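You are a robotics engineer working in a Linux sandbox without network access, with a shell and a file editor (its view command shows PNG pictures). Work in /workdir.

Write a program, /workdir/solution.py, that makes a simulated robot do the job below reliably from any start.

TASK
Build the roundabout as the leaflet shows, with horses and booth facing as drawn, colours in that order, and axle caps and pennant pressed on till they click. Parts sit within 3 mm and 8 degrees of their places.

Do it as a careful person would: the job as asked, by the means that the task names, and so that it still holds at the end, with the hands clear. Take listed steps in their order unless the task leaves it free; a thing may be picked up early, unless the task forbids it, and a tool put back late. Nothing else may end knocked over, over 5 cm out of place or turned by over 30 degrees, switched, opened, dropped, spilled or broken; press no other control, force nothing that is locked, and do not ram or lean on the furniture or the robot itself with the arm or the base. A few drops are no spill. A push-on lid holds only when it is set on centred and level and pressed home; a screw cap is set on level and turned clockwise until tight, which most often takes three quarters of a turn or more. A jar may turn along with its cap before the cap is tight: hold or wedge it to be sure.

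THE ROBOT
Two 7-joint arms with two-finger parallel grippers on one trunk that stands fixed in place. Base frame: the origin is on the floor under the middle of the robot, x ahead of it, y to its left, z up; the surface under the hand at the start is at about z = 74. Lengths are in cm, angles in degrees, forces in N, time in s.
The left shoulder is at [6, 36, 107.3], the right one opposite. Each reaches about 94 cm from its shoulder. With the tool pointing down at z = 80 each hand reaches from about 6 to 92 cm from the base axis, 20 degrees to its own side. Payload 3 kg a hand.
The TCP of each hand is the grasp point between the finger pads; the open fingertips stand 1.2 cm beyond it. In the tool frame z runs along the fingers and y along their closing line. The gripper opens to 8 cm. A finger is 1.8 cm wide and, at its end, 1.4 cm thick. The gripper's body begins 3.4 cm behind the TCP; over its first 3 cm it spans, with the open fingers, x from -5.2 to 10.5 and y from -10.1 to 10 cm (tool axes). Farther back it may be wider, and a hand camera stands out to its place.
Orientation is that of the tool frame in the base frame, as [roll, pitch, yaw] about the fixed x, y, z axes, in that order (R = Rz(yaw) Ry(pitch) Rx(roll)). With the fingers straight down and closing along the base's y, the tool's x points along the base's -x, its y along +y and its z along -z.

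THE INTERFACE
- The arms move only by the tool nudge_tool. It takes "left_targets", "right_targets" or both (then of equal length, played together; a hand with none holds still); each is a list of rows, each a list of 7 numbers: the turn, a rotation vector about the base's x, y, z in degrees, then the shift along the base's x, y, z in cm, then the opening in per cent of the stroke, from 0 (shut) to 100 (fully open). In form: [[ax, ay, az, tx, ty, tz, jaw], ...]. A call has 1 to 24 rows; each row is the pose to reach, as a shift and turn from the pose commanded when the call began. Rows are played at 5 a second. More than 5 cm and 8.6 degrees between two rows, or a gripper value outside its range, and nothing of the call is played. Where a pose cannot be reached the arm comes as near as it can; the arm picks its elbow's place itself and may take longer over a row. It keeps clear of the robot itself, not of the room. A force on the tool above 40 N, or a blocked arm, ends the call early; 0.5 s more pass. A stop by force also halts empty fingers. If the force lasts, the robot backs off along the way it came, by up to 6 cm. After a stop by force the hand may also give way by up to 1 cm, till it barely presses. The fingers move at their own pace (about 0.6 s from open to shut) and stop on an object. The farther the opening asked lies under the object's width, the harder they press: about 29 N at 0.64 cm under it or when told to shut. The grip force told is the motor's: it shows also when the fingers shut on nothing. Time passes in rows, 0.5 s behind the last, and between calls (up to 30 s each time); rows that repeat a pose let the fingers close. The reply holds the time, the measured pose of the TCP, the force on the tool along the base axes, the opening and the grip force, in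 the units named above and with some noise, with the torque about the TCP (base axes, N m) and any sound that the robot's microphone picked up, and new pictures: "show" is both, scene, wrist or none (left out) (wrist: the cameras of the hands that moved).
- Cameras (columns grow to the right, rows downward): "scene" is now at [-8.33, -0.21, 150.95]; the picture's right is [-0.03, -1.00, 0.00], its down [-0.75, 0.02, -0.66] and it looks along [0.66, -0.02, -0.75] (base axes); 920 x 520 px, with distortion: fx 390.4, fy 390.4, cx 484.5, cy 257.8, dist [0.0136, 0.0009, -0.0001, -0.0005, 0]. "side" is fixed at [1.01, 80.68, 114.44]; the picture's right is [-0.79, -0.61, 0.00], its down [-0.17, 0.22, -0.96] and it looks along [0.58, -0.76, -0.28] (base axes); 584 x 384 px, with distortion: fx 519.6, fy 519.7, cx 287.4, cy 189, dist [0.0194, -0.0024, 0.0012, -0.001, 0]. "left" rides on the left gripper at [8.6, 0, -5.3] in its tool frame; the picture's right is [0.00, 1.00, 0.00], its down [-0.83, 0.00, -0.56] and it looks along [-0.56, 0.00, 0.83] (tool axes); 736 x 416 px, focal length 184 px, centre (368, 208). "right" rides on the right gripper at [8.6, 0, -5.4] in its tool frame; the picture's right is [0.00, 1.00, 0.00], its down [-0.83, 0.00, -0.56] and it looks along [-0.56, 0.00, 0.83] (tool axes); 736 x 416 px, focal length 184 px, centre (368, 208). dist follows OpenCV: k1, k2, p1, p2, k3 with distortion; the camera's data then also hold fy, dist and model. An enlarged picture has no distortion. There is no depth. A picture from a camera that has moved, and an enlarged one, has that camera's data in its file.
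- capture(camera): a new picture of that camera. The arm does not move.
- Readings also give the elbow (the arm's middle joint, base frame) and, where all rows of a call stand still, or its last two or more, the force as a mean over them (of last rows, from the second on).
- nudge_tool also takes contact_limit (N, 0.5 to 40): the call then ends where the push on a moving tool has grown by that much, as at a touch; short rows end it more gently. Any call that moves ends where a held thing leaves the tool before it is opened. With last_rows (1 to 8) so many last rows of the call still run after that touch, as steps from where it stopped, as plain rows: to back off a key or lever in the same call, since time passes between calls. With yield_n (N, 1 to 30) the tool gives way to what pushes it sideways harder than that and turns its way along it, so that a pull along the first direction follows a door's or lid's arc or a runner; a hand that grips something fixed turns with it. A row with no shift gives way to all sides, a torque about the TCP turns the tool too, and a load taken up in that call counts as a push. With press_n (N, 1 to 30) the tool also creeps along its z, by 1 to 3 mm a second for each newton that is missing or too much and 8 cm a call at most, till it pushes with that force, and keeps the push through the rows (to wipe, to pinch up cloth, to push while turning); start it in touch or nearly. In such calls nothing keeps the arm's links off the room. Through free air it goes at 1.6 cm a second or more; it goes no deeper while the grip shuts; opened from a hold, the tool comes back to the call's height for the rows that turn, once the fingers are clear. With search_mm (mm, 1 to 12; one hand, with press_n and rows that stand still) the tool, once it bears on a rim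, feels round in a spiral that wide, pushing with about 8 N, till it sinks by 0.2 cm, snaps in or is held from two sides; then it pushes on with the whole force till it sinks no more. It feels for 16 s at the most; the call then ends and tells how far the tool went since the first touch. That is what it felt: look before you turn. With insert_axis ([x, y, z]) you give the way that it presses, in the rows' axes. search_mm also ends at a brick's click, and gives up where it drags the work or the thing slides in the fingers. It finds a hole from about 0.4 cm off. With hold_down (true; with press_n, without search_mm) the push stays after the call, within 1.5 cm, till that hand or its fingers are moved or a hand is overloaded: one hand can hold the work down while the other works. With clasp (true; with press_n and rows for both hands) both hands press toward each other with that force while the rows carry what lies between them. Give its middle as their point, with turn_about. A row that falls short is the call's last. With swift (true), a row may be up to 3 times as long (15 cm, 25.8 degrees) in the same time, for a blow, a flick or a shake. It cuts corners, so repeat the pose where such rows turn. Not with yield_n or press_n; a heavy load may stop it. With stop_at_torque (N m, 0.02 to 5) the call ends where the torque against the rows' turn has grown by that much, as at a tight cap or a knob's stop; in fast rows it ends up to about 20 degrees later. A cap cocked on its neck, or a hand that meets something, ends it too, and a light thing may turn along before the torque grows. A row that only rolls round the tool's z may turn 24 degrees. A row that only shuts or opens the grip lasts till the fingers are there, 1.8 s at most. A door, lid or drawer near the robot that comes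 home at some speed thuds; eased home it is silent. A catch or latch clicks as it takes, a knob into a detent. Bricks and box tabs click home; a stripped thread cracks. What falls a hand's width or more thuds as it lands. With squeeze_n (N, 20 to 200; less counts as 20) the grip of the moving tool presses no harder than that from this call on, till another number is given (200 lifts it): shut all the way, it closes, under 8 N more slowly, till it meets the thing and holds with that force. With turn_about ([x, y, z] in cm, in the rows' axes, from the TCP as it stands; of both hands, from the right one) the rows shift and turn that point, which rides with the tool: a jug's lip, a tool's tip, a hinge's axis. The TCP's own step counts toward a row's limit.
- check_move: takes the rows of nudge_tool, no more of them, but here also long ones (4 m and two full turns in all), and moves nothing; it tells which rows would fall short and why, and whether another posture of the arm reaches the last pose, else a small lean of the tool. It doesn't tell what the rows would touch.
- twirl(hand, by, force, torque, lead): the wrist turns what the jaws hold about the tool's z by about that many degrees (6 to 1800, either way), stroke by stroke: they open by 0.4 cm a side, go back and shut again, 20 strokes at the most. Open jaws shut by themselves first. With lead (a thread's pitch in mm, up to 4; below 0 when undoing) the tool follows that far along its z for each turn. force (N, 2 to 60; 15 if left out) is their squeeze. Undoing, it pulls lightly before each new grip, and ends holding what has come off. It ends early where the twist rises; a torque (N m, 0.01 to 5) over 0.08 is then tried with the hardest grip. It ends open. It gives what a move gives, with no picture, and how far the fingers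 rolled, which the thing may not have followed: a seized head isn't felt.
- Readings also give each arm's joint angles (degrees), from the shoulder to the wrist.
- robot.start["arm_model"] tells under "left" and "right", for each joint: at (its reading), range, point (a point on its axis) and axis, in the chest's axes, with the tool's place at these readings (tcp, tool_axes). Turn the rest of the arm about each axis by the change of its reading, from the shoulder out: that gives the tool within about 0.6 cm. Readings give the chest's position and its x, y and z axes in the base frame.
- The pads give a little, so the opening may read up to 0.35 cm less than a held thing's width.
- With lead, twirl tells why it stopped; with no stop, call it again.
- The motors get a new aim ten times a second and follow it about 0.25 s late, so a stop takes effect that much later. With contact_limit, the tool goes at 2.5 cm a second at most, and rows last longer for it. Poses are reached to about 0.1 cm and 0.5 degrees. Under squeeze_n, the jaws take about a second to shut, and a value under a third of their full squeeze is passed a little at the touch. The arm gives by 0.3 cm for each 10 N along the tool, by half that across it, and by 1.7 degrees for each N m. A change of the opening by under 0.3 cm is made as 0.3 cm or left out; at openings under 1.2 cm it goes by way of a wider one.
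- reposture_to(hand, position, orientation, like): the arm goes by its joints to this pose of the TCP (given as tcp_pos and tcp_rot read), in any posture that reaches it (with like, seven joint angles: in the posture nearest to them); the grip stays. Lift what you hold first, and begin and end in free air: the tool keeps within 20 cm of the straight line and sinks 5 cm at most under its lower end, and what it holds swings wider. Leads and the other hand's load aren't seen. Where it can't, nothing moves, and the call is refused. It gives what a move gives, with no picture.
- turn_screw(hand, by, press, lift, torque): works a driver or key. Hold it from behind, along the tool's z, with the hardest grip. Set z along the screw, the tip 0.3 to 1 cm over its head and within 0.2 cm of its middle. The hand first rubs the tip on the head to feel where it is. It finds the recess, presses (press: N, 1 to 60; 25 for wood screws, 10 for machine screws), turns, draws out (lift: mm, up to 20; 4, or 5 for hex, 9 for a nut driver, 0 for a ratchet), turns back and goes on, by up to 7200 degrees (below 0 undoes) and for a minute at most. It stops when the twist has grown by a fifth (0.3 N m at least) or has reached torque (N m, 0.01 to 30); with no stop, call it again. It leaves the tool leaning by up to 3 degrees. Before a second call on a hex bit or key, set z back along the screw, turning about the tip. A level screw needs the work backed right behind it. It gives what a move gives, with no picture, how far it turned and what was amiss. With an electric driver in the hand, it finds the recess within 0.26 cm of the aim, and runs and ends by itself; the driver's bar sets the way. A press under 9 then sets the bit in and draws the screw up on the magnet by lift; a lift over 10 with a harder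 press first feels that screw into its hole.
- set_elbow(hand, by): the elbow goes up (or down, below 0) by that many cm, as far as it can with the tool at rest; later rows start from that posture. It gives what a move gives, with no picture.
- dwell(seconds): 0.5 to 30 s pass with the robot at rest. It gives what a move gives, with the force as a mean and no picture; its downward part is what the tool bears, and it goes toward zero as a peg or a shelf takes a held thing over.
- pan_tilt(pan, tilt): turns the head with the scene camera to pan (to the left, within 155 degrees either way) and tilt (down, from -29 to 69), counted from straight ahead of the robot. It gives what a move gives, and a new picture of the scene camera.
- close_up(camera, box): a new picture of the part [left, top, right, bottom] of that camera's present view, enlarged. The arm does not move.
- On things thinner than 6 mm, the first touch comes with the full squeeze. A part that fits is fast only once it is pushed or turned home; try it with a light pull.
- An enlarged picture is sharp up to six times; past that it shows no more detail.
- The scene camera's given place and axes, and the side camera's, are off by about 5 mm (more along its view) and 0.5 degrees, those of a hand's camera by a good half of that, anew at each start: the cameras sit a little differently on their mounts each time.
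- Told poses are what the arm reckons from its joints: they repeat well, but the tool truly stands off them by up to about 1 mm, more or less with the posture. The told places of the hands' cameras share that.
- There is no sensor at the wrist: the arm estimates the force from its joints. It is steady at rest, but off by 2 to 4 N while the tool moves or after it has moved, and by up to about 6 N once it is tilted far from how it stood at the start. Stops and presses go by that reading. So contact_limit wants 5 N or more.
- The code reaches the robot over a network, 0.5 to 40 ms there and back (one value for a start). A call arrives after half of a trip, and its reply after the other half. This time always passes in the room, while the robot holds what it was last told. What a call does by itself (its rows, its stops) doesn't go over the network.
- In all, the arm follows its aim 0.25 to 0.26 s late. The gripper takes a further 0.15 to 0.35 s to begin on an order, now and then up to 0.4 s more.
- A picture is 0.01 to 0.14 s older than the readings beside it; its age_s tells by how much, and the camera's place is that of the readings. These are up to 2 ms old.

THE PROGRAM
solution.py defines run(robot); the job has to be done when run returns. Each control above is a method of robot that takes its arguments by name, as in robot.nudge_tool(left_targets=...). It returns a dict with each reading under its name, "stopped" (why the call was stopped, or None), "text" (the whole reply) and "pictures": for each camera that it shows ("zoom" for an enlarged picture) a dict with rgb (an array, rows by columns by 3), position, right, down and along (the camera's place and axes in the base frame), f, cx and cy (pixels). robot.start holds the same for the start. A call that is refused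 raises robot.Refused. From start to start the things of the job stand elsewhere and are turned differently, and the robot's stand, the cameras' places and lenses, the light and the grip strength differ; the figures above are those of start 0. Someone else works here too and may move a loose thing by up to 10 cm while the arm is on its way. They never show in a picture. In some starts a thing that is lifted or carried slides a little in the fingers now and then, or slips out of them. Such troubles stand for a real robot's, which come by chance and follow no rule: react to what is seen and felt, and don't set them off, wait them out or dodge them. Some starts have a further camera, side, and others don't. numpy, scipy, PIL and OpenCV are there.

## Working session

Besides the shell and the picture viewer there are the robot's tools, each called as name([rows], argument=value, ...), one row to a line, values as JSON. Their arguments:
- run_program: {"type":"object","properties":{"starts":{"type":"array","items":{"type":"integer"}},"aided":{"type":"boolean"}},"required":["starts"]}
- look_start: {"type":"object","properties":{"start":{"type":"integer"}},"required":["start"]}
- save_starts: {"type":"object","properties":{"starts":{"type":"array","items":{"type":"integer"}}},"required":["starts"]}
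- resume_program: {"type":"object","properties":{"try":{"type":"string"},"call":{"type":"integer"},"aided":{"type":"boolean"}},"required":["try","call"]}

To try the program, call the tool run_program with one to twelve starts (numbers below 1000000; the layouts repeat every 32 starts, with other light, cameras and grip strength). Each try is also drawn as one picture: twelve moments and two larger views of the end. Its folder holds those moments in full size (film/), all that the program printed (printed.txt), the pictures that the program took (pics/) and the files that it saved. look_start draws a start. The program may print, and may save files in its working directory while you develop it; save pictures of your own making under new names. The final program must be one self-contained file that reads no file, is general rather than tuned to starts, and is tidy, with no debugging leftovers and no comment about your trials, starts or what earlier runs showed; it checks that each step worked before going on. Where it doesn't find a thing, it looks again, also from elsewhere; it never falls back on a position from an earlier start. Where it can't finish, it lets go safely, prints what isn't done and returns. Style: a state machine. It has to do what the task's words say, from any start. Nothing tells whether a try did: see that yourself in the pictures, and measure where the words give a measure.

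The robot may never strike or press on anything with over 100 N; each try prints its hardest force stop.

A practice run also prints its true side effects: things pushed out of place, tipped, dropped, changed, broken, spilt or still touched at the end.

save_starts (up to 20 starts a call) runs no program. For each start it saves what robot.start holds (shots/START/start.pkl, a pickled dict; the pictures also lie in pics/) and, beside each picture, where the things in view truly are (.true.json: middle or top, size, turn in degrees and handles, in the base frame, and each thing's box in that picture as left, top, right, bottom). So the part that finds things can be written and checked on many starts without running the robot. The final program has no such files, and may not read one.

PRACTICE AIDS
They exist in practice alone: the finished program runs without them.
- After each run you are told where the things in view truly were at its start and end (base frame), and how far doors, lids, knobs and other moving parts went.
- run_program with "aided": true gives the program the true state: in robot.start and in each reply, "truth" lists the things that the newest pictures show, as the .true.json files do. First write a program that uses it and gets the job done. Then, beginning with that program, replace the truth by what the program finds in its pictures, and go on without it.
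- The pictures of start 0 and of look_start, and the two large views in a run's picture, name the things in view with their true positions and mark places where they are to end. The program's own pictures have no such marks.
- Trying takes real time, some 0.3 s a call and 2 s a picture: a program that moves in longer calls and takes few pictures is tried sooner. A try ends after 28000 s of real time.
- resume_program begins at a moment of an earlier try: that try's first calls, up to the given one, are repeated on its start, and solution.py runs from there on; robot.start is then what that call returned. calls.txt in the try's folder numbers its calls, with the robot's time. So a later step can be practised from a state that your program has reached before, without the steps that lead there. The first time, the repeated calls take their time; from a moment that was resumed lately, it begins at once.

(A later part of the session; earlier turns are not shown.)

```bash
cd /workdir/dev/src && wc -l *.py && cat a_geometry.py b_parts.py
```

```text
  209 a_geometry.py
  198 b_parts.py
  266 c_fit.py
   23 d_scene.py
  179 e_find.py
  176 f_arm.py
   72 g_relief.py
  286 h_plan.py
  414 j_job.py
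 1823 total
import collections
import copy
import functools
import itertools
from dataclasses import dataclass
from enum import Enum, auto
from typing import NamedTuple

import cv2
import numpy as np
from scipy.optimize import least_squares
from scipy.spatial.transform import Rotation

X, Y, Z = np.eye(3)


# ---------------------------------------------------------------------------------------------
# Poses (4 x 4 matrices; cm and degrees)
# ---------------------------------------------------------------------------------------------

def pose(rotation, position):
    matrix = np.eye(4)
    matrix[:3, :3], matrix[:3, 3] = rotation, position
    return matrix


def shift(x=0.0, y=0.0, z=0.0):
    return pose(np.eye(3), (x, y, z))


def turn(axis, degrees=1.0):
    return pose(cv2.Rodrigues(np.radians(np.asarray(axis, float) * degrees))[0], (0, 0, 0))


def inverse(matrix):
    return pose(matrix[:3, :3].T, -matrix[:3, :3].T @ matrix[:3, 3])


def carry(matrix, points):
    return np.asarray(points) @ matrix[:3, :3].T + matrix[:3, 3]


def nudged(matrix, step):
    """The pose shifted by step[:3] and turned about its own origin by step[3:], in outer axes."""
    return pose(turn(step[3:])[:3, :3] @ matrix[:3, :3], matrix[:3, 3] + step[:3])


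def difference(start, end):
    """The step that nudges the one pose into the other."""
    spin = Rotation.from_matrix(end[:3, :3] @ start[:3, :3].T).as_rotvec(degrees=True)
    return np.concatenate([end[:3, 3] - start[:3, 3], spin])


def length(vector):
    return np.linalg.norm(vector, axis=-1)


def unit(vector):
    return vector / np.maximum(length(vector), 1e-12)[..., None]


def heading(vector):
    return np.degrees(np.arctan2(vector[1], vector[0]))


def wrapped(degrees, period=360.0):
    return (degrees + period / 2) % period - period / 2


def tilt(matrix):
    """The angle between a pose's z axis and the vertical."""
    return np.degrees(np.arccos(np.clip(matrix[2, 2], -1, 1)))


# ---------------------------------------------------------------------------------------------
# Meshes
# ---------------------------------------------------------------------------------------------

RED, TEAL, GOLD, PURPLE, CREAM, GREY = range(6)


def lathe(profile, colours, at=(0.0, 0.0), sides=24):
    """A solid turned from a closed (radius, height) profile that runs outward along its foot.

    There is one colour for all, or one for each stretch of the profile; a tuple gives stripes."""
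    angles = np.arange(sides) * 2 * np.pi / sides
    vertices = [(at[0] + max(r, 1e-3) * np.cos(a), at[1] + max(r, 1e-3) * np.sin(a), z)
                for r, z in profile for a in angles]
    faces = []
    for low in range(len(profile)):
        high = (low + 1) % len(profile)
        colour = colours[low] if isinstance(colours, list) else colours
        stripes = colour if isinstance(colour, tuple) else (colour,)
        for side in range(sides):
            following = (side + 1) % sides
            corners = [low * sides + side, low * sides + following,
                       high * sides + following, high * sides + side]
            faces.append((corners, stripes[side * len(stripes) // sides]))
    return np.array(vertices), faces


def prism(outline, low, high, colour, frame=np.eye(4)):
    """A solid drawn out along the frame's z from an anticlockwise outline."""
    count = len(outline)
    vertices = carry(frame, [(x, y, z) for z in (low, high) for x, y in outline])
    faces = [(list(range(count))[::-1], colour), (list(range(count, 2 * count)), colour)]
    faces += [([i, (i + 1) % count, count + (i + 1) % count, count + i], colour)
              for i in range(count)]
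    return vertices, faces


def rectangle(half_x, half_y, corner=0.0, steps=1, at=(0.0, 0.0)):
    """An outline with square, cut (one step) or rounded corners."""
    angles = np.linspace(0, np.pi / 2, steps + 1) if corner else [0.0]
    return [(at[0] + sx * (half_x - corner) + corner * np.cos(a + quarter * np.pi / 2),
             at[1] + sy * (half_y - corner) + corner * np.sin(a + quarter * np.pi / 2))
            for quarter, (sx, sy) in enumerate(((1, 1), (-1, 1), (-1, -1), (1, -1)))
            for a in angles]


def circle(radius, at=(0.0, 0.0), sides=12):
    return [(at[0] + radius * np.cos(a), at[1] + radius * np.sin(a))
            for a in np.arange(sides) * 2 * np.pi / sides]


def patch(outline, height, colour, frame=np.eye(4)):
    """A flat mark, such as the mouth of a hole, that faces along the frame's z."""
    return (carry(frame, [(x, y, height + 0.002) for x, y in outline]),
            [(list(range(len(outline))), colour)])


def triangulate(points, normal):
    """Index triples that fill a flat polygon, by clipping its ears."""
    left, triangles = list(range(len(points))), []
    while len(left) > 4 or (len(left) == 4 and len(points) > 4):
        for k in range(len(left)):
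            ear = [left[k - 1], left[k], left[(k + 1) % len(left)]]
            corners = points[ear]
            inward = np.cross(normal, np.roll(corners, -1, axis=0) - corners)
            others = points[[i for i in left if i not in ear]]
            inside = (((others[:, None] - corners) * inward).sum(-1) > 0).all(1)
            if (corners[2] - corners[0]) @ inward[0] > 0 and not inside.any():
                break
        triangles.append(ear)
        left.pop(k)
    return triangles + [[left[0], left[i], left[i + 1]] for i in range(1, len(left) - 1)]


class Mesh:
    """Coloured triangles, and the edges between them that can show in a picture."""

    def __init__(self, *solids):
        triangles, colours, edges = [], [], []
        for vertices, faces in solids:
            sides = {}
            for corners, colour in faces:
                points = vertices[corners]
                normal = unit(np.cross(points, np.roll(points, -1, axis=0)).sum(0))
                for triple in triangulate(points, normal):
                    triangles.append(points[triple])
                    colours.append(colour)
                for pair in zip(corners, corners[1:] + corners[:1]):
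                    sides.setdefault(tuple(sorted(pair)), []).append((normal, colour))
            for (a, b), meeting in sides.items():
                (first, colour), (second, other) = meeting[0], meeting[-1]
                sharp = len(meeting) == 1 or colour != other or first @ second < 0.8
                edges.append(np.concatenate([vertices[a], vertices[b], first, second, [sharp]]))
        triangles, edges = np.array(triangles), np.array(edges)
        areas = length(np.cross(triangles[:, 1] - triangles[:, 0], triangles[:, 2] - triangles[:, 0]))
        self.triangles, self.colours = triangles[areas > 1e-3], np.array(colours)[areas > 1e-3]
        self.starts, self.ends = edges[:, 0:3], edges[:, 3:6]
        self.normals, self.sharp = (edges[:, 6:9], edges[:, 9:12]), edges[:, 12] > 0
        self.vertices = np.unique(self.triangles.reshape(-1, 3).round(3), axis=0)
        self.middle = (self.vertices.min(0) + self.vertices.max(0)) / 2
        self.radius = length(self.vertices - self.middle).max()

    @functools.cache
    def points(self, spacing):
        """Points all over the surface, about so far apart."""
        cloud = []
        for corners in self.triangles:
            sides = length(corners - np.roll(corners, 1, axis=0))
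            apex, left, right = np.roll(corners, -sides.argmin() - 1, axis=0)
            out, over = np.meshgrid(*(np.linspace(0, 1, int(side / spacing) + 2)
                                      for side in (sides.max(), sides.min())))
            cloud.append(apex + out.reshape(-1, 1) * (left - apex + over.reshape(-1, 1) * (right - left)))
        cloud = np.concatenate([self.vertices, *cloud])
        cloud = cloud[np.argsort(-length(cloud - self.middle), kind="stable")]
        return cloud[np.unique(np.floor(cloud / spacing), axis=0, return_index=True)[1]]


def cast(triangles, rays):
    """Along each ray from the origin: how many ray lengths to the first triangle, and which."""
    a, b, c = triangles.transpose(1, 0, 2)
    normals = np.cross(b - a, c - a)
    offsets = (normals * a).sum(1)
    facing = np.flatnonzero(offsets < 0)
    depth, which = np.full(len(rays), np.inf), np.full(len(rays), -1)
    a, b, c = a[facing], b[facing], c[facing]
    single = rays.astype(np.float32)
    inside = np.ones((len(rays), len(facing)), bool)
    for first, second in ((a, b), (b, c), (c, a)):
        inside &= single @ np.cross(first, second).astype(np.float32).T <= 0
    ray, face = np.nonzero(inside)
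    face = facing[face]
    reach = offsets[face] / np.minimum((normals[face] * rays[ray]).sum(1), -1e-12)
    order = np.argsort(-reach)
    depth[ray[order]], which[ray[order]] = reach[order], face[order]
    return depth, which


# ---------------------------------------------------------------------------------------------
# The kit. A part's origin is the middle of its foot. The base's origin is the foot of the mast,
# with x to the right and y to the back as the leaflet draws it.
# ---------------------------------------------------------------------------------------------

TABLE_HEIGHT = 74.0
PLATE_HEIGHT, MAST_HEIGHT, AXLE_HEIGHT, PIN_HEIGHT = 2.0, 13.0, 2.8, 0.9
IDLER_AXLE, CRANK_AXLE, BOOTH_PLACE = (5.5, 0.0), (8.6, 0.0), (8.3, 4.4)
DECK_FLOOR, HORSE_RING = 0.2, 4.6
FRONT = turn(X, 90)


def polar(radius, degrees):
    return radius * np.cos(np.radians(degrees)), radius * np.sin(np.radians(degrees))


def hub(radius, bore, low, high, colour=GOLD, at=(0.0, 0.0)):
    return lathe([(bore, low), (radius, low), (radius, high - 0.045), (radius - 0.045, high),
                  (bore, high)], colour, at)


def pin(radius, low, high, at, colour=GREY):
    return lathe([(0, low), (radius, low), (radius, high - 0.17), (radius / 2, high), (0, high)],
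                 colour, at, 12)


def base_mesh():
    outline = rectangle(8.69, 6.0, 0.5, 3, at=(1.7, 0.0))
    holes = [(1.7 + 1.27 * i, 1.27 * j) for i in range(-6, 7) for j in range(-4, 5)
             if j or i not in (-2, -1, 3, 5, 6)]
    return Mesh(prism(outline, -PLATE_HEIGHT, -0.004, GREY), patch(outline, -0.004, PURPLE),
                *(patch(circle(0.21, at, 10), 0, GREY) for at in holes),
                pin(0.3, 0, MAST_HEIGHT, (0, 0)),
                *(hub(0.49, 0.2, 0, 0.78, at=at) for at in (IDLER_AXLE, CRANK_AXLE)),
                *(pin(0.2, 0.78, AXLE_HEIGHT, at) for at in (IDLER_AXLE, CRANK_AXLE)),
                *(pin(0.2, 0, PIN_HEIGHT, np.add(BOOTH_PLACE, (x, 0))) for x in (-0.8, 0.8)))


def gear_mesh(radius, hub_radius, bore, height, holes, hole_radius, hole_ring):
    disc = lathe([(hub_radius, 0), (radius, 0), (radius, 0.24), (hub_radius, 0.24)], GOLD, sides=36)
    return Mesh(disc, hub(hub_radius, bore, 0, height),
                *(patch(circle(hole_radius, polar(hole_ring, 360 * k / holes), 16), 0.24, GREY)
                  for k in range(holes)))


def deck_mesh():
    floor = lathe([(1.1, 0), (6.2, 0), (6.2, DECK_FLOOR), (5.89, DECK_FLOOR), (1.1, DECK_FLOOR)],
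                  [PURPLE, PURPLE, PURPLE, CREAM, CREAM], sides=60)
    pins = [carry(turn(Z, 60 * k), (x, -HORSE_RING, 0))[:2] for k in range(6) for x in (-0.9, 0.9)]
    return Mesh(floor, hub(1.1, 0.35, 0, 2.0), *(pin(0.15, DECK_FLOOR, PIN_HEIGHT, at) for at in pins),
                *(patch(circle(0.22, polar(2.54, 30 * k), 10), DECK_FLOOR, GREY) for k in range(12)))


def horse_mesh(colour):
    body = [(-1.48, 1.21), (-1.3, 1.19), (-0.81, 1.92), (0.62, 1.93), (1.12, 1.62), (1.0, 1.29),
            (1.22, 1.2), (1.39, 1.69), (1.01, 2.08), (1.12, 2.9), (1.52, 2.7), (1.68, 2.81),
            (1.14, 3.53), (1.05, 3.84), (0.85, 3.55), (0.28, 2.74), (-0.74, 2.73), (-1.24, 2.62),
            (-1.62, 2.73), (-1.69, 1.99), (-1.35, 2.5), (-1.16, 2.04)]
    saddle = rectangle(0.39, 0.355, 0.1, at=(-0.21, 2.55))
    return Mesh(prism(rectangle(1.505, 0.705, 0.305), 0, 0.75, CREAM),
                *(patch(circle(0.185, (x, 0)), 0.75, GREY) for x in (-0.9, 0.9)),
                prism(circle(0.187), 0.75, 1.92, GOLD), prism(body, -0.495, 0.495, colour, FRONT),
                prism(saddle, -0.53, 0.53, GOLD, FRONT))


def booth_mesh():
    return Mesh(prism(rectangle(1.4, 1.0, 0.1), 0, 3.2, CREAM),
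                prism([(-1.5, 3.2), (1.5, 3.2), (0, 4.28)], -1.1, 1.1, RED, FRONT),
                patch(rectangle(0.95, 0.54, 0.25, 2, at=(0, 2.17)), 1.0, GREY, FRONT),
                patch(rectangle(1.0, 0.44, at=(0, 0.86)), 1.0, RED, FRONT))


def crank_mesh():
    return Mesh(lathe([(0.25, 0.88), (1.8, 0.88), (1.8, 1.07), (0.25, 1.07)], RED, sides=32),
                lathe([(0.25, 0), (1.26, 0), (1.26, 0.88), (0.25, 0.88)], GREY),
                lathe([(0, 1.07), (0.345, 1.07), (0.345, 2.88), (0.25, 2.98), (0, 2.98)], GREY, (1.345, 0), 16))


def drum_mesh(colour):
    return Mesh(lathe([(0.33, 0), (1.2, 0), (1.2, 2.19), (0.33, 2.19)], (colour, CREAM) * 6))


def canopy_mesh():
    return Mesh(lathe([(0.9, 0), (5.71, 0), (5.71, 0.57), (0.9, 1.8)], (RED, CREAM) * 8, sides=48),
                hub(0.9, 0.34, 1.6, 2.65))


def cap_mesh():
    return Mesh(lathe([(0, 0.85), (0.24, 0.85), (0.24, 0), (0.65, 0), (0.65, 0.93), (0.5, 1.1), (0, 1.1)], TEAL))


def pennant_mesh():
    knob = [(0, 0.83), (0.35, 0.83), (0.35, 0), (0.695, 0), (0.695, 0.99), (0, 0.99)]
    return Mesh(lathe(knob, GOLD), prism(circle(0.123), 0.99, 3.68, GOLD),
                prism([(0.12, 2.55), (1.7, 3.11), (0.12, 3.63)], -0.02, 0.02, TEAL, FRONT))


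class Pinch(NamedTuple):
    """Where the fingers can hold a part."""
    point: tuple
    closing: tuple
    width: float
    cost: float = 0.0


@dataclass(eq=False)
class Kind:
    """A kind of part: its looks, the ways it can lie and the ways it can be held."""
    name: str
    mesh: Mesh
    colour: int             # the colour that it is first looked for by
    patch_size: tuple       # between what widths (cm) a square of that patch's area lies
    period: float           # the turn after which it looks the same; 0 for any turn
    pinches: list
    downs: tuple = ()       # its own directions, other than its foot, that can point down at rest

    def rests(self):
        """Its poses on a level top: upright first."""
        rests = [np.eye(4)]
        for down in self.downs:
            lying = pose(Rotation.align_vectors([-Z], [unit(np.array(down, float))])[0].as_matrix(), (0, 0, 0))
            rests.append(shift(z=-carry(lying, self.mesh.vertices)[:, 2].min()) @ lying)
        return rests


def round_pinches(height, width, angles=range(0, 180, 15)):
    return [Pinch((0, 0, height), (*polar(1, angle), 0), width) for angle in angles]


def horse_kind(name, colour):
    return Kind(name, horse_mesh(colour), colour, (0.8, 3.2), 360,
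                [Pinch((-0.1, 0, 2.4), Y, 1.05), Pinch((0, 0, 2.6), X, 3.35, cost=4.0)],
                ((0, 1, 0.08), (0, -1, 0.08)))


def drum_kind(name, colour):
    return Kind(name, drum_mesh(colour), colour, (0.7, 3.0), 60, round_pinches(1.45, 2.4), (X,))


BASE = base_mesh()
BOOTH = Kind("pay booth", booth_mesh(), RED, (1.0, 4.0), 360, [Pinch((0, 0, 1.85), Y, 2.0), Pinch((0, 0, 1.85), X, 2.8)],
             ((0, 1, -0.03), (0, -1, -0.03), (1, 0, -0.03), (-1, 0, -0.03)))
COLLAR = Kind("thrust collar", Mesh(hub(0.9, 0.35, 0, 0.8, GREY)), GREY, (0.2, 1.8), 0, round_pinches(0.55, 1.8), (X,))
GEAR = Kind("large gear", gear_mesh(3.54, 0.9, 0.35, 2.4, 6, 0.715, 2.165), GOLD, (3.5, 7.0), 60, round_pinches(1.7, 1.8))
IDLER = Kind("idler gear", gear_mesh(1.82, 0.65, 0.24, 1.1, 4, 0.373, 1.14), GOLD, (1.6, 4.2), 90, round_pinches(0.8, 1.3))
CRANK = Kind("crank wheel", crank_mesh(), RED, (1.6, 4.0), 360, round_pinches(0.97, 3.6))
CAP = Kind("axle cap", cap_mesh(), TEAL, (0.7, 2.0), 0, round_pinches(0.6, 1.3), (X, Z))
DECK = Kind("deck", deck_mesh(), GOLD, (1.5, 3.5), 60, round_pinches(1.4, 2.2))
RED_HORSE = horse_kind("red horse", RED)
TEAL_HORSE = horse_kind("teal horse", TEAL)
YELLOW_HORSE = horse_kind("yellow horse", GOLD)
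PURPLE_DRUM = drum_kind("purple drum", PURPLE)
RED_DRUM = drum_kind("red drum", RED)
CANOPY = Kind("canopy", canopy_mesh(), GOLD, (0.9, 2.6), 45, round_pinches(2.35, 1.8))
PENNANT = Kind("pennant", pennant_mesh(), GOLD, (0.8, 2.2), 360, round_pinches(0.55, 1.4, (-21, 0, 21, 75, 90, 105)),
               ((0.36, 0.93, 0), (0.36, -0.93, 0)))


@dataclass(eq=False)
class Seat:
    """A part's place in the base's frame."""
    kind: Kind
    pose: np.ndarray
    entry: float            # the height of the tip of the pin that it goes on
    fall: float = 0.15      # how far it may slide down after it is let go
    pressed: bool = False
    on_deck: bool = False


DECK_HEIGHT = 3.2


def mast_seat(kind, height):
    return Seat(kind, shift(z=height), MAST_HEIGHT, fall=3.0)


def horse_seat(kind, slot):
    where = turn(Z, 60 * slot) @ shift(0, -HORSE_RING, DECK_HEIGHT + DECK_FLOOR)
    return Seat(kind, where, DECK_HEIGHT + PIN_HEIGHT, on_deck=True)


# The leaflet's steps, in their order. The slots count anticlockwise from the front of the deck.
SEATS = [
    Seat(BOOTH, shift(*BOOTH_PLACE), PIN_HEIGHT), mast_seat(COLLAR, 0.0),
    mast_seat(GEAR, 0.8), Seat(IDLER, shift(*IDLER_AXLE, 0.8), AXLE_HEIGHT, fall=0.5),
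    Seat(CRANK, shift(*CRANK_AXLE, 0.8), AXLE_HEIGHT, fall=0.5),
    *(Seat(CAP, shift(*axle, 1.92), AXLE_HEIGHT, fall=0.0, pressed=True) for axle in (IDLER_AXLE, CRANK_AXLE)),
    mast_seat(DECK, DECK_HEIGHT),
    horse_seat(RED_HORSE, 3), horse_seat(RED_HORSE, 0),
    horse_seat(YELLOW_HORSE, 2), horse_seat(YELLOW_HORSE, 5),
    horse_seat(TEAL_HORSE, 4), horse_seat(TEAL_HORSE, 1),
    mast_seat(PURPLE_DRUM, 5.2), mast_seat(RED_DRUM, 7.4),
    mast_seat(CANOPY, 9.6),
    Seat(PENNANT, shift(z=12.25), MAST_HEIGHT, fall=0.0, pressed=True),
]
```

```bash
cd /workdir/dev/src && cat c_fit.py d_scene.py
```

```text
# ---------------------------------------------------------------------------------------------
# Pictures, and fitting meshes to their edges
# ---------------------------------------------------------------------------------------------

def told_camera(picture):
    axes = np.column_stack([picture["right"], picture["down"], picture["along"]])
    return pose(Rotation.from_matrix(axes).as_matrix(), picture["position"])


# Each colour is a stretch, and a width round it, in the plane of log(red / green) and
# log(blue / green) that has the table's hue at zero.
HUES = {RED: ((0.5, -0.07), (1.6, -0.16), 0.14), TEAL: ((-0.26, -0.01), (-1.0, -0.03), 0.11),
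        GOLD: ((0.18, -0.52), (0.3, -1.4), 0.15), PURPLE: ((0.17, 0.15), (0.36, 0.42), 0.09),
        CREAM: ((0.09, -0.16), (0.11, -0.24), 0.09), GREY: ((0.0, 0.0), (0.04, -0.03), 0.08)}
DIRECTIONS = 8
EDGE_SLOPE = 0.04
EDGE_TRUST = 0.1


class View:
    """A picture with the pose of its camera and the table's hue as that camera sees it."""

    def __init__(self, picture, camera, table_hue=None, tool=None):
        self.rgb, self.camera, self.table_hue, self.tool = picture["rgb"], camera, table_hue, tool
        self.focal, self.centre = picture["f"], np.array([picture["cx"], picture["cy"]]) - 0.5
        self.size = np.array(self.rgb.shape[1::-1])
        self.screens, self.smaller = [], {}

    def shades(self):
        return np.log(cv2.GaussianBlur(self.rgb.astype(np.float32), (0, 0), 0.8) + 16)

    def hues(self):
        return self.shades[..., ::2] - self.shades[..., 1:2]

    def commonest_hue(self):
        hues = self.hues[::3, ::3].reshape(-1, 2)
        hue = np.median(hues, axis=0)
        for width in (0.1, 0.05, 0.03, 0.03):
            hue = np.average(hues, axis=0, weights=1 / (1 + (length(hues - hue) / width) ** 4))
        return hue

    def colours(self):
        """For each colour, how much each pixel looks like it."""
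        chroma = self.hues - np.float32(self.table_hue)
        likeness = []
        for colour in range(len(HUES)):
            start, end, width = (np.float32(entry) for entry in HUES[colour])
            share = np.clip((chroma - start) @ (end - start) / length(end - start) ** 2, 0, 1)
            miss = length(chroma - start - share[..., None] * (end - start))
            likeness.append(1 / (1 + (miss / width) ** 4))
        return np.array(likeness)

    def features(self):
        """The colours, and after them how clear an edge there is across each direction."""
        gx, gy = (cv2.Sobel(self.shades, -1, *order, scale=1 / 8) for order in ((1, 0), (0, 1)))
        slopes = [length(gx * np.float32(np.cos(a)) + gy * np.float32(np.sin(a)))
                  for a in np.arange(DIRECTIONS) * np.pi / DIRECTIONS]
        edges = [cv2.GaussianBlur(np.maximum(slope - other, 0) / (slope + EDGE_SLOPE), (0, 0), 0.7)
                 for slope, other in zip(slopes, np.roll(slopes, DIRECTIONS // 2, axis=0))]
        return np.concatenate([self.colours, edges])

    def scale(self, point):
        """Pixels to the centimetre at a point."""
        return self.focal / max(carry(inverse(self.camera), point)[2], 1.0)

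    def reduced(self, factor):
        """The same view with fewer pixels."""
        divisor = int(1 / factor + 0.35)
        if divisor < 2:
            return self
        if divisor not in self.smaller:
            rgb = cv2.resize(self.rgb, None, fx=1 / divisor, fy=1 / divisor, interpolation=cv2.INTER_AREA)
            cx, cy = (self.centre + 0.5) / divisor
            self.smaller[divisor] = View(dict(rgb=rgb, f=self.focal / divisor, cx=cx, cy=cy), None, self.table_hue)
        small = self.smaller[divisor]
        small.camera, small.screens = self.camera, self.screens
        return small

    def pixels(self, local):
        return self.centre + self.focal * local[..., :2] / np.maximum(local[..., 2:], 1e-3)

    def project(self, points):
        return self.pixels(carry(inverse(self.camera), points))

    def rays(self, pixels):
        flat = (np.asarray(pixels, float) - self.centre) / self.focal
        return np.concatenate([flat, np.ones_like(flat[..., :1])], axis=-1)

    def on_level(self, pixels, height):
        """Where the rays through these pixels meet a level plane."""
        rays = self.rays(pixels) @ self.camera[:3, :3].T
        return self.camera[:3, 3] + rays * (height - self.camera[2, 3]) / rays[..., 2:]

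    def shows(self, pixels, margin=0.0):
        return ((pixels >= margin) & (pixels <= self.size - 1 - margin)).all(-1)

    def behind(self, items):
        """The same view, in which these meshes at their poses hide what lies behind them."""
        other = copy.copy(self)
        other.screens = [(mesh, inverse(self.camera) @ where) for mesh, where in items]
        return other

    def triangles(self, mesh, local):
        """The triangles of a mesh in the camera's frame, and after them those that may hide it."""
        middle, triangles = carry(local, mesh.middle), [carry(local, mesh.triangles)]
        for screen, where in self.screens:
            other = carry(where, screen.middle)
            widths = np.arcsin(np.minimum((mesh.radius / length(middle), screen.radius / length(other)), 1))
            if np.arccos(np.clip(unit(middle) @ unit(other), -1, 1)) < widths.sum():
                triangles.append(carry(where, screen.triangles))
        return np.concatenate(triangles)


def sample(image, pixels):
    pixels = pixels.astype(np.float32)
    return cv2.remap(image, pixels[..., 0], pixels[..., 1], cv2.INTER_LINEAR,
                     borderMode=cv2.BORDER_REPLICATE)


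@dataclass
class Contour:
    """Points on the visible edges of a mesh, and where the picture has an edge next to each."""
    edge: np.ndarray
    fraction: np.ndarray
    points: np.ndarray
    pixels: np.ndarray
    across: np.ndarray
    weight: np.ndarray
    offset: np.ndarray = None
    strength: np.ndarray = None


def contour(mesh, local, view, spacing=6.0):
    """The visible edges of a mesh whose pose is given in the camera's frame."""
    eye = inverse(local)[:3, 3]
    first, second = (((eye - mesh.starts) * normals).sum(1) > 0 for normals in mesh.normals)
    edges = np.flatnonzero((first != second) | (mesh.sharp & first))
    spans = view.pixels(carry(local, mesh.ends[edges])) - view.pixels(carry(local, mesh.starts[edges]))
    shares = np.minimum(length(spans) / spacing, 80)
    counts = np.where(shares > 0.15, np.ceil(shares), 0).astype(int)
    index = np.repeat(np.arange(len(edges)), counts)
    fraction = (np.arange(len(index)) - (np.cumsum(counts) - counts)[index] + 0.5) / counts[index]
    edge = edges[index]
    points = mesh.starts[edge] + (mesh.ends[edge] - mesh.starts[edge]) * fraction[:, None]
    rays = carry(local, points)
    pixels = view.pixels(rays)
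    seen = np.flatnonzero(view.shows(pixels, 3) & (rays[:, 2] > 1))
    depth, _ = cast(view.triangles(mesh, local), rays[seen])
    seen = seen[(1 - depth) * length(rays[seen]) < 0.04]
    across = unit(spans[index] @ np.array([[0.0, 1.0], [-1.0, 0.0]]))
    weight = shares[index] / counts[index]
    return Contour(edge[seen], fraction[seen], points[seen], pixels[seen], across[seen], weight[seen])


def find_edges(line, view, reach):
    """Looks across the contour, so many pixels either way, for the nearest clear edge."""
    if not len(line.points):
        line.offset = line.strength = np.zeros(0)
        return line
    steps = np.arange(-np.ceil(reach) - 3, np.ceil(reach) + 4)
    along = line.across @ np.array([[0.0, 1.0], [-1.0, 0.0]])
    track = line.pixels[:, None] + line.across[:, None] * steps[:, None]
    profile = sum(sample(view.shades, track + side * along[:, None]) for side in (-1.5, 0, 1.5)) / 3
    slope = length(profile[:, 2:] - profile[:, :-2]) / 2
    before, here, after = slope[:, :-2], slope[:, 1:-1], slope[:, 2:]
    steps = steps[2:-2]
    clear = here / (here + EDGE_SLOPE)
    merit = clear * (here >= before) * (here >= after) * np.exp(-0.5 * (steps / reach) ** 2)
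    rows, best = np.arange(len(merit)), merit.argmax(1)
    before, here, after = before[rows, best], here[rows, best], after[rows, best]
    line.offset = steps[best] + np.clip((after - before) / (2 * (2 * here - before - after) + 1e-9), -1, 1)
    line.strength = np.clip((here / EDGE_SLOPE - 0.25) * 2, 0, 1) * (merit[rows, best] > 0)
    return line


def align(tracks, spread, reaches, start=None, spacing=6.0):
    """Finds the parameters that lay meshes on the edges of their pictures.

    A track is (mesh, view, place), where place(parameters) is the mesh's pose in the view's
    camera frame. The parameters are expected within their spread of zero."""
    spread = np.asarray(spread, float)
    values = np.zeros(len(spread)) if start is None else np.array(start, float)
    free = np.flatnonzero(spread > 0)
    for reach in reaches:
        lines = [find_edges(contour(mesh, place(values), view, spacing), view, reach)
                 for mesh, view, place in tracks]

        def misses(trial):
            return np.concatenate([
                ((view.pixels(carry(place(trial), line.points)) - line.pixels) * line.across).sum(1)
                - line.offset for (_, view, place), line in zip(tracks, lines)])

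        miss = misses(values)
        probes = np.diag(spread * 1e-3)[free]
        slopes = np.column_stack([(misses(values + probe) - miss) * 1e3 for probe in probes])
        trust = np.concatenate([line.weight * line.strength for line in lines]) * EDGE_TRUST
        step = np.zeros(len(free))
        for scale in np.geomspace(reach, max(reach / 4, 0.7), 6):
            weight = trust / (1 + ((miss + slopes @ step) / scale) ** 2) ** 2
            step = np.linalg.solve((slopes.T * weight) @ slopes + np.eye(len(free)),
                                   -(slopes.T * weight) @ miss - values[free] / spread[free])
        values[free] += step * spread[free]
    return values


def support(mesh, where, view, spacing=5.0):
    """The share of a mesh's visible edges that the picture bears out."""
    line = find_edges(contour(mesh, inverse(view.camera) @ where, view, spacing), view, 2.0)
    close = np.exp(-0.5 * (line.offset / 1.3) ** 2)
    return (line.weight * line.strength * close).sum() / (line.weight.sum() + 3)


def refine(mesh, guess, views, spread, error, spacing=6.0):
    """Fits a pose that is off by some error (cm), within a spread of three shifts and turns."""
    scale = max(view.scale(guess[:3, 3]) for view in views)
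    reaches = np.geomspace(np.clip(error * scale, 3, 40), 2, 5)
    tracks = [(mesh, view, lambda step, back=inverse(view.camera): back @ nudged(guess, step))
              for view in views]
    return nudged(guess, align(tracks, spread, reaches, spacing=spacing))


def surface(mesh, local, view, count=250):
    """Pixels spread over the visible surface of a mesh, and the colours that they should have."""
    corners = view.pixels(carry(local, mesh.vertices))
    low, high = np.clip(corners.min(0), 0, view.size - 1), np.clip(corners.max(0), 0, view.size - 1)
    step = max(np.sqrt(np.prod(high - low) / count), 1.0)
    pixels = np.stack(np.meshgrid(*(np.arange(a + step / 2, b, step) for a, b in zip(low, high))), -1)
    pixels = pixels.reshape(-1, 2)
    _, which = cast(view.triangles(mesh, local), view.rays(pixels))
    own = (which >= 0) & (which < len(mesh.triangles))
    return pixels[own], mesh.colours[which[own]]


def colour_match(mesh, where, view):
    """The share of a mesh's visible surface that has the right colour in the picture."""
    pixels, colours = surface(mesh, inverse(view.camera) @ where, view)
    columns, rows = np.round(pixels).astype(int).T
    return view.colours[colours, rows, columns].sum() / (len(colours) + 2)


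def search(mesh, guess, view, reach):
    """Slides a mesh level over the picture by up to a reach (cm): the best score and its pose."""
    local = inverse(view.camera) @ guess
    line = contour(mesh, local, view, 3.0)
    pixels, colours = surface(mesh, local, view)
    directions = np.round(np.radians(heading(line.across.T)) / np.pi * DIRECTIONS).astype(int)
    channels = np.concatenate([colours, len(HUES) + directions % DIRECTIONS])
    weights = np.concatenate([np.full(len(colours), 0.4 / (len(colours) + 2)),
                              line.weight / (line.weight.sum() + 3)])
    spots = np.round(np.concatenate([pixels, line.pixels])).astype(int)
    middle = carry(guess, mesh.middle)
    span = int(np.ceil(reach * view.scale(middle)))
    scores = np.zeros((2 * span + 1, 2 * span + 1), np.float32)
    for channel, weight, (x, y) in zip(channels, weights.astype(np.float32), spots):
        left, top = max(x - span, 0), max(y - span, 0)
        window = view.features[channel, top:y + span + 1, left:x + span + 1]
        left, top = left - x + span, top - y + span
        scores[top:top + window.shape[0], left:left + window.shape[1]] += weight * window
    best = np.array(np.unravel_index(scores.argmax(), scores.shape))[::-1] - span
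    return scores.max(), shift(*(view.on_level(view.project(middle) + best, middle[2]) - middle)) @ guess


def scene_view(robot):
    """The table as the head sees it, put together from enlarged pictures."""
    wide = robot.pan_tilt(pan=0, tilt=45)["pictures"]["scene"]
    camera, zoom = told_camera(wide), 3.6
    whole = View(wide, camera)
    corners = whole.project([(x, y, TABLE_HEIGHT) for x in (24, 104) for y in (-62, 54)])
    low, high = np.maximum(corners.min(0), 0), np.minimum(corners.max(0), whole.size)
    centre = (whole.centre - low) * zoom
    size = ((high - low) * zoom).astype(int)
    rgb, tile = np.zeros((size[1], size[0], 3), np.uint8), whole.size / zoom
    counts = np.ceil((high - low + 8) / (tile - 8)).astype(int)
    for corner in itertools.product(*map(np.linspace, low - 4, high + 4 - tile, counts)):
        corner = np.clip(corner, 0, whole.size - tile)
        box = [int(round(edge)) for edge in (*corner, *(corner + tile))]
        piece = View(robot.close_up(camera="scene", box=box)["pictures"]["zoom"], camera)
        ratio = whole.focal * zoom / piece.focal
        warp = np.column_stack([ratio * np.eye(2), centre - ratio * piece.centre])
        cv2.warpAffine(piece.rgb, warp, tuple(size), rgb, cv2.INTER_CUBIC, cv2.BORDER_TRANSPARENT)
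    view = View(dict(rgb=rgb, f=whole.focal * zoom, cx=centre[0] + 0.5, cy=centre[1] + 0.5), camera)
    view.table_hue = view.commonest_hue()
    return view
```

```bash
cd /workdir/dev/src && cat e_find.py f_arm.py g_relief.py
```

```text
# ---------------------------------------------------------------------------------------------
# Finding parts
# ---------------------------------------------------------------------------------------------

SEARCH_SCALE = 13.0     # pixels to the centimetre at which a search is made
SURE, LIKELY = 0.75, 0.55
UPRIGHT_SPREAD = (0.3, 0.3, 0.03, 0.0, 0.0, 8.0)
LYING_SPREAD = (0.3, 0.3, 0.05, 4.0, 4.0, 8.0)


@dataclass(eq=False)
class Thing:
    kind: Kind
    pose: np.ndarray
    score: float = 1.0

    @property
    def middle(self):
        return carry(self.pose, self.kind.mesh.middle)

    @property
    def item(self):
        return self.kind.mesh, self.pose


def likeness(mesh, where, view):
    """How well the picture bears out a mesh at a pose, from 0 to 1."""
    small = view.reduced(24.0 / view.scale(carry(where, mesh.middle)))
    return 0.65 * support(mesh, where, small, 3.0) + 0.35 * colour_match(mesh, where, small)


def settle(kind, guesses, view, reach):
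    """The part that fits the picture best within a reach (cm) of one of the guessed poses."""
    small = view.reduced(SEARCH_SCALE / view.scale(carry(guesses[0], kind.mesh.middle)))
    found = sorted((search(kind.mesh, guess, small, reach) for guess in guesses), key=lambda hit: -hit[0])
    things = []
    for score, where in found[:3]:
        if score > 0.85 * found[0][0]:
            spread = np.array(UPRIGHT_SPREAD if tilt(where) < 5 else LYING_SPREAD)
            where = refine(kind.mesh, where, [small], spread, 0.25, 3.0)
            if small is not view:
                where = refine(kind.mesh, where, [view], spread * (1, 1, 0.3, 1, 1, 1), 0.06)
            things.append(Thing(kind, where, likeness(kind.mesh, where, view)))
    return max(things, key=lambda thing: thing.score, default=Thing(kind, guesses[0], 0.0))


def spins(kind, rest):
    """The turns about the vertical at which a part at rest looks different."""
    period = kind.period if tilt(rest) % 179 < 5 else 360
    return np.arange(0, period or 1, 20 if kind.mesh.radius < 3 else period / 8)


def blobs(view, colour, ignored=False):
    """The middles and sizes (pixels) of the patches of a colour; of grey, the dark spots."""
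    if colour == GREY:
        light = view.shades[..., 1]
        mask = (cv2.morphologyEx(light, cv2.MORPH_BLACKHAT, np.ones((15, 15))) > 0.25)
        mask &= view.colours[GREY] > 0.4
    else:
        mask = view.colours[colour] > 0.5
        mask = cv2.morphologyEx(mask.astype(np.uint8), cv2.MORPH_CLOSE, np.ones((3, 3)))
    _, _, stats, middles = cv2.connectedComponentsWithStats(np.uint8(mask > ignored))
    return [(middle, area) for middle, area in zip(middles[1:], stats[1:, cv2.CC_STAT_AREA]) if area >= 8]


def silhouette(view, items):
    """The pixels that meshes at their poses cover."""
    mask = np.zeros(view.rgb.shape[:2], np.uint8)
    for mesh, where in items:
        local = carry(inverse(view.camera) @ where, mesh.triangles)
        for corners in view.pixels(local[(local[..., 2] > 0.5).all(1)]):
            cv2.fillConvexPoly(mask, np.round(corners).astype(np.int32), 1)
    return mask


def guesses_at(kind, rests, view, pixel, area, level):
    """The poses that would give a patch of the part's colour of about that size there."""
    guesses = []
    for rest in rests:
        rest = shift(*-carry(rest, kind.mesh.middle) * (1, 1, 0)) @ rest
        spot = view.on_level(pixel, level + carry(rest, kind.mesh.middle)[2])
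        across = np.sqrt(area) / view.scale(spot)
        if kind.patch_size[0] <= across <= kind.patch_size[1]:
            guesses += [shift(*spot[:2], level) @ turn(Z, spin) @ rest for spin in spins(kind, rest)]
    return guesses


def detect(view, wanted, level, known):
    """The parts of the wanted kinds (a list, with repeats) on a level top, besides the known items.

    The patches of each colour are tried for upright parts, then what is left of them is tried
    again, and last for lying parts."""
    sure, tried, done = [], [], set()
    free = cv2.erode(np.uint8(bare_table(view)), disc(1)) | silhouette(view, known)
    for lying in (False, False, True):
        ignored = cv2.dilate(silhouette(view, known + [thing.item for thing in sure]), disc(1))
        for kind in dict.fromkeys(wanted):
            if wanted.count(kind) == sum(thing.kind is kind for thing in sure):
                continue
            for pixel, area in blobs(view, kind.colour, ignored):
                guesses = guesses_at(kind, kind.rests[1:] if lying else kind.rests[:1], view, pixel, area, level)
                if guesses and (kind, lying, *pixel) not in done and stands_free(kind, guesses[0], view, free):
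                    done.add((kind, lying, *pixel))
                    tried.append(settle(kind, guesses, view, 0.7 + 0.25 * kind.mesh.radius))
        sure = [thing for thing in best_of(tried, wanted) if thing.score > SURE]
    return best_of(tried, wanted)


def stands_free(kind, where, view, free):
    """Whether there is some free ground around a part, unlike one on a leaflet or another kit."""
    ring = [(x, y, where[2, 3]) for x, y in circle(kind.mesh.radius + 1.0, where[:2, 3], 36)]
    return sample(free, view.project([ring])).mean() > 0.3


def best_of(things, wanted):
    """The likeliest things that don't stand in each other's place, no more than are wanted."""
    chosen = []
    for thing in sorted(things, key=lambda thing: -thing.score):
        room = wanted.count(thing.kind) > sum(other.kind is thing.kind for other in chosen)
        if thing.score > LIKELY and room and not any(overlap(thing, other) for other in chosen):
            chosen.append(thing)
    return chosen


def overlap(one, other):
    radii = sorted(thing.kind.mesh.radius for thing in (one, other))
    return length((one.middle - other.middle)[:2]) < 0.7 * radii[1]


def find_base(view):
    """The base's pose from the largest purple patch in a picture, and how well it fits."""
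    patches = blobs(view, PURPLE)
    if not patches:
        return None, 0.0
    level = TABLE_HEIGHT + PLATE_HEIGHT
    middle = view.on_level(max(patches, key=lambda patch: patch[1])[0], level)
    guesses = [shift(*middle) @ turn(Z, yaw) @ shift(*-BASE.middle[:2]) for yaw in range(0, 360, 5)]
    small = view.reduced(0.6 * SEARCH_SCALE / view.scale(middle))
    where = max((search(BASE, guess, small, 1.5) for guess in guesses), key=lambda hit: hit[0])[1]
    return fit_base([where, where @ shift(*BASE.middle[:2]) @ turn(Z, 180) @ shift(*-BASE.middle[:2])], view, 1.0)


def fit_base(guesses, view, reach):
    """The base's pose in the frame that the view's camera is believed in, and how well it fits."""
    small = view.reduced(SEARCH_SCALE / view.scale(guesses[0][:3, 3]))
    fits = []
    for guess in guesses:
        where = max((search(BASE, shift(z=rise) @ guess, small, reach) for rise in (-0.6, 0, 0.6)),
                    key=lambda hit: hit[0])[1]
        where = refine(BASE, where, [small], (0.3, 0.3, 0.4, 0.7, 0.7, 2.0), 0.3)
        where = refine(BASE, where, [view], (0.3, 0.3, 0.3, 0.5, 0.5, 1.0), 0.1)
        fits.append((where, support(BASE, where, view)))
    return max(fits, key=lambda fit: fit[1])


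def calibrate(views, base):
    """From a hand camera's pictures of the base: the step that corrects the camera's mount, and
    the base's pose as that arm reckons it. The arm may also be off a little in each picture."""
    fits = [fit_base([base], view, 2.5) for view in views]
    views, seen = ([entry for entry, (_, score) in zip(entries, fits) if score > 0.6]
                   for entries in (views, [where for where, _ in fits]))
    if len(views) < 3:
        return None
    spread = np.concatenate([[0.4] * 3, [0.5] * 3, (1, 1, 0.1, 0.05, 0.05, 2), [0.02] * 3 * len(views)])

    def placer(index):
        return lambda values: inverse(shift(*values[12 + 3 * index:][:3]) @ views[index].camera
                                      @ nudged(np.eye(4), values[:6])) @ nudged(base, values[6:12])

    def misses(values):
        return np.concatenate([values / spread] + [
            difference(placer(index)(values), inverse(view.camera) @ where) / np.repeat((0.005, 0.05), 3)
            for index, (view, where) in enumerate(zip(views, seen))])

    values = least_squares(misses, np.zeros(len(spread))).x
    values = align([(BASE, view, placer(index)) for index, view in enumerate(views)], spread, (3, 2, 2), values)
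    return values[:6], nudged(base, values[6:12])


# ---------------------------------------------------------------------------------------------
# Arms
# ---------------------------------------------------------------------------------------------

STROKE = 8.0
FINGERS_DOWN = turn(Y, 180)


def hand_pose(position, yaw=0.0, lean=0.0):
    """Fingers down, the camera looking toward the yaw; a lean over zero lowers the camera."""
    return shift(*position) @ turn(Z, yaw) @ turn(Y, -lean) @ FINGERS_DOWN


def hand_yaw(tool):
    return heading(tool[:3, 1]) - 90.0


class Kinematics:
    """The arm's joints as robot.start tells them; works on many postures at once."""

    def __init__(self, start, side):
        model = start["arm_model"][side]
        chest = pose(np.array(start["chest axes"]).T, start["chest position"])
        self.points = carry(chest, model["point"])
        self.axes = unit(np.array(model["axis"]) @ chest[:3, :3].T)
        self.tool = chest @ pose(np.array(model["tool_axes"]).T, model["tcp"])
        self.told, self.limits = np.array(model["at"]), np.array(model["range"])
        self.shoulder = self.points[0]
        self.sense = np.sign(self.axes[0, 2])

    def forward(self, joints):
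        """The tool's pose, and a point and the axis of each joint."""
        frame = np.tile(np.eye(4), (len(joints), 1, 1))
        points, axes = [], []
        for point, axis, angle in zip(self.points, self.axes, np.radians(joints - self.told).T):
            points.append(frame[:, :3, :3] @ point + frame[:, :3, 3])
            axes.append(frame[:, :3, :3] @ axis)
            step = np.tile(np.eye(4), (len(joints), 1, 1))
            step[:, :3, :3] = Rotation.from_rotvec(angle[:, None] * axis).as_matrix()
            step[:, :3, 3] = point - step[:, :3, :3] @ point
            frame = frame @ step
        return frame @ self.tool, np.stack(points, 1), np.stack(axes, 1)

    def bearing(self, position):
        return heading((np.asarray(position) - self.shoulder).T)

    def wrist_turn(self, tool):
        """The hand's yaw, counted on the branch that the last joint's range allows."""
        middle = self.bearing(tool[:3, 3]) - self.sense * self.limits[6].mean()
        return middle + wrapped(hand_yaw(tool) - middle)

    def seed(self, tool):
        """The plain posture, elbow up, from which a pose is sought."""
        bearing = self.bearing(tool[:3, 3] - WRIST_LENGTH * tool[:3, 2])
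        swing = self.sense * bearing / 2
        return [swing, 15, swing, 115, 0, 45, self.sense * (bearing - self.wrist_turn(tool))]

    def solve(self, tools, seeds=None, rounds=14):
        """Joint angles for the poses, and by how much each pose is missed."""
        tools = np.array(tools)
        joints = np.array([self.seed(tool) for tool in tools] if seeds is None else seeds, float)
        for _ in range(rounds):
            reached, points, axes = self.forward(joints)
            spin = Rotation.from_matrix(tools[:, :3, :3] @ reached[:, :3, :3].transpose(0, 2, 1))
            miss = np.concatenate([tools[:, :3, 3] - reached[:, :3, 3], 20 * spin.as_rotvec()], 1)
            slopes = np.concatenate([np.cross(axes, reached[:, None, :3, 3] - points), 20 * axes], 2)
            gram = slopes.transpose(0, 2, 1) @ slopes + 2.0 * np.eye(6)
            step = np.degrees(slopes @ np.linalg.solve(gram, miss[..., None]))[..., 0]
            joints += step / np.maximum(1, np.abs(step).max(1, keepdims=True) / 20)
        return joints, length(miss)


WRIST_LENGTH, STRAIGHT_ELBOW = 20.7, 27.0


class Arm:
    """One arm with its gripper and its hand camera."""

    def __init__(self, robot, side):
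        self.robot, self.side = robot, side
        self.kinematics = Kinematics(robot.start, side)
        self.jaw = STROKE
        self.offset = np.eye(4)     # from the base frame as this arm reckons it to the common one
        self.park = hand_pose((40, 37 * np.sign(self.kinematics.shoulder[1]), 122))
        self.read(robot.start)
        self.aim = self.tool        # the pose that the motors were last given
        self.told_mount = inverse(self.tool) @ told_camera(robot.start["pictures"][side])
        self.mount = self.told_mount
        self.table_hue = None

    def read(self, reply):
        side = self.side
        spin = Rotation.from_euler("xyz", reply[f"{side}_tcp_rot"], degrees=True)
        self.tool = self.offset @ pose(spin.as_matrix(), reply[f"{side}_tcp_pos"])
        self.joints = np.array(reply[f"{side}_joint angles"])
        self.opening = reply[f"{side}_opening"]
        self.force = np.array(reply[f"{side}_force"])
        self.stopped, self.text = reply["stopped"], reply["text"]

    def between(self, start, end, fractions):
        """Poses on the straight way between two, the wrist turning the way that it can."""
        yaws = [self.kinematics.wrist_turn(tool) for tool in (start, end)]
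        first, last = (turn(Z, -yaw) @ pose(tool[:3, :3], (0, 0, 0))
                       for yaw, tool in zip(yaws, (start, end)))
        lean = difference(first, last)
        return [shift(*(start[:3, 3] + f * (end[:3, 3] - start[:3, 3])))
                @ turn(Z, yaws[0] + f * (yaws[1] - yaws[0])) @ nudged(first, f * lean)
                for f in fractions]

    def steps(self, start, end, stride):
        """The way between two poses, cut into steps that a row may take."""
        fine = [start] + self.between(start, end, np.linspace(0, 1, 5)[1:])
        spin = 4 * max(length(difference(a, b)[3:]) for a, b in zip(fine, fine[1:]))
        count = int(np.ceil(max(length(end[:3, 3] - start[:3, 3]) / stride, spin / 8.0, 1e-3)))
        return self.between(start, end, np.arange(1, count + 1) / count)

    def rows(self, tools):
        return {f"{self.side}_targets": [[*map(float, np.roll(difference(self.aim, tool), 3)), 100 * self.jaw / STROKE]
                                         for tool in tools]}

    def reaches(self, *waypoints):
        """Whether the robot finds that the arm can go through the poses from where it is."""
        way = [self.tool]
        for waypoint in waypoints:
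            spin = abs(self.kinematics.wrist_turn(waypoint) - self.kinematics.wrist_turn(way[-1]))
            way += self.between(way[-1], waypoint, np.linspace(0, 1, int(spin / 100) + 2)[1:])
        return "every row is in reach" in self.robot.check_move(**self.rows(way[1:]))["text"]

    def grip(self, jaw):
        self.move(self.aim, jaw=jaw, rest=4)

    @property
    def fingers(self):
        return [(FINGER, self.tool @ where) for where in finger_poses(self.opening)]

    def move(self, *waypoints, jaw=None, stride=4.5, rest=1, **options):
        """Goes through the poses and rests for some rows; tells whether it got there."""
        self.jaw = self.jaw if jaw is None else float(np.clip(jaw, 0, STROKE))
        way = [self.aim]
        for waypoint in waypoints:
            way += self.steps(way[-1], waypoint, stride)
        way = way[1:] + way[-1:] * rest
        while way:
            turns = [length(difference(self.aim, tool)[3:]) for tool in way[:24]]
            count = next((index for index, angle in enumerate(turns) if angle > 150), 24)
            batch, way = way[:count], way[count:]
            self.read(self.robot.nudge_tool(**self.rows(batch), **options))
            miss = difference(batch[-1], self.tool)
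            if self.stopped or "press_n" in options or length(miss * (1, 1, 1, 0.2, 0.2, 0.2)) > 0.45:
                self.aim = self.tool
                return False
            self.aim = batch[-1] if way else nudged(batch[-1], 0.25 * miss)
        return True

    def look(self, points=None, margin=0.0):
        """A picture of the hand camera, enlarged so that it just shows the points."""
        if points is None:
            picture = self.robot.capture(camera=self.side)["pictures"][self.side]
        else:
            whole = View(self.robot.start["pictures"][self.side], self.tool @ self.mount)
            box = zoom_box(whole, points, margin)
            picture = self.robot.close_up(camera=self.side, box=box)["pictures"]["zoom"]
        tool = self.offset @ told_camera(picture) @ inverse(self.told_mount)
        return View(picture, tool @ self.mount, self.table_hue, tool)


def zoom_box(view, points, margin):
    """The part of a view, of the view's own shape, that holds the points and a margin (cm)."""
    local = carry(inverse(view.camera), np.reshape(points, (-1, 3)))
    pixels, border = view.pixels(local), margin * view.focal / np.maximum(local[:, 2:], 1)
    low, high = (np.clip(edge, 0, view.size) for edge in ((pixels - border).min(0), (pixels + border).max(0)))
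    half = view.size / 2 * np.clip(((high - low) / view.size).max(), 1 / 6, 1)
    middle = np.clip((low + high) / 2, half, view.size - half)
    return [int(round(edge)) for edge in (*(middle - half), *(middle + half))]


# ---------------------------------------------------------------------------------------------
# What stands in the hands' way: maps of heights over the table's plan
# ---------------------------------------------------------------------------------------------

CELL, MAP_CORNER, MAP_SHAPE = 0.1, np.array([10.0, -80.0]), np.array([1100, 1500])
WALL_HEIGHT, LEAFLET_HEIGHT = 300.0, 28.0


def cells(points):
    index = ((points[..., :2] - MAP_CORNER) / CELL).astype(int)
    return np.clip(index[..., 0], 0, MAP_SHAPE[0] - 1), np.clip(index[..., 1], 0, MAP_SHAPE[1] - 1)


def disc(radius):
    return cv2.getStructuringElement(cv2.MORPH_ELLIPSE, (2 * round(radius) + 1,) * 2)


def relief(items, margin, headroom):
    """The heights of meshes at their poses, widened and raised by margins."""
    heights = np.zeros(MAP_SHAPE, np.float32)
    for mesh, where in items:
        points = carry(where, mesh.points(0.12))
        np.maximum.at(heights, cells(points), points[:, 2].astype(np.float32))
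    return cv2.dilate(heights, disc(margin / CELL)) + np.float32(headroom)


def overhang(heights, poses, points):
    """By how much each pose has to rise so that the points, fixed in it, clear the heights."""
    points, rises = points.astype(np.float32), [np.zeros(0)]
    poses = np.array(poses, np.float32).reshape(-1, 4, 4)
    for first in range(0, len(poses), 200):
        some = poses[first:first + 200]
        placed = points @ some[:, :3, :3].transpose(0, 2, 1) + some[:, None, :3, 3]
        rises.append((heights[cells(placed)] - placed[..., 2]).max(1))
    return np.concatenate(rises)


def bare_table(view):
    """The pixels that show nothing but the table."""
    light = view.shades[..., 1]
    plain = cv2.blur(length(view.hues - np.float32(view.table_hue)), (3, 3)) < 0.11
    small = [cv2.resize(image, None, fx=0.1, fy=0.1, interpolation=cv2.INTER_AREA)
             for image in (light * plain, plain.astype(np.float32))]
    total, count = (cv2.GaussianBlur(image, (0, 0), 4.0) for image in small)
    usual = cv2.resize(total / (count + 1e-6), tuple(view.size))
    plain &= (light > usual - 0.4) & (light < usual + 0.25)
    plain = cv2.morphologyEx(plain.astype(np.uint8), cv2.MORPH_OPEN, disc(2))
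    _, labels, stats, _ = cv2.connectedComponentsWithStats(plain, connectivity=4)
    return labels == 1 + stats[1:, cv2.CC_STAT_AREA].argmax()


def clutter(view, known):
    """The heights of what the head sees on the table besides the known pixels, and of the wall.

    Each such thing is taken to rise from its near edge as a leaflet does, and to keep under the
    line of sight to its far edge."""
    step = 4 * CELL
    xs, ys = (corner + step * (np.arange(count // 4) + 0.5) for corner, count in zip(MAP_CORNER, MAP_SHAPE))
    pixels = view.project(np.stack(np.broadcast_arrays(xs[:, None], ys, TABLE_HEIGHT), -1))
    seen = view.shows(pixels, 4)
    bare = (sample((bare_table(view) | known).astype(np.float32), pixels) > 0.5) & seen
    bare = cv2.morphologyEx(bare.astype(np.uint8), cv2.MORPH_CLOSE, np.ones((2, 2))) > 0
    near = np.maximum.accumulate(np.where(bare, xs[:, None], -np.inf))
    far = np.minimum.accumulate(np.where(bare, xs[:, None], np.inf)[::-1])[::-1]
    heights = np.minimum(1.5 + 1.8 * (xs[:, None] - near), 1.5 + 1.2 * (far - xs[:, None]))
    heights = np.where(bare, 0, np.where(np.isinf(near), -TABLE_HEIGHT, np.minimum(heights, LEAFLET_HEIGHT)))
    heights = cv2.morphologyEx(heights.astype(np.float32), cv2.MORPH_CLOSE, np.ones((1, 11)))
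    table = np.flatnonzero(bare.sum(0) * step > 8)
    heights[:, :table[0]], heights[:, table[-1]:] = WALL_HEIGHT, heights[:, table[-1], None]
    return TABLE_HEIGHT + cv2.resize(heights, tuple(MAP_SHAPE[::-1]), interpolation=cv2.INTER_NEAREST)
```

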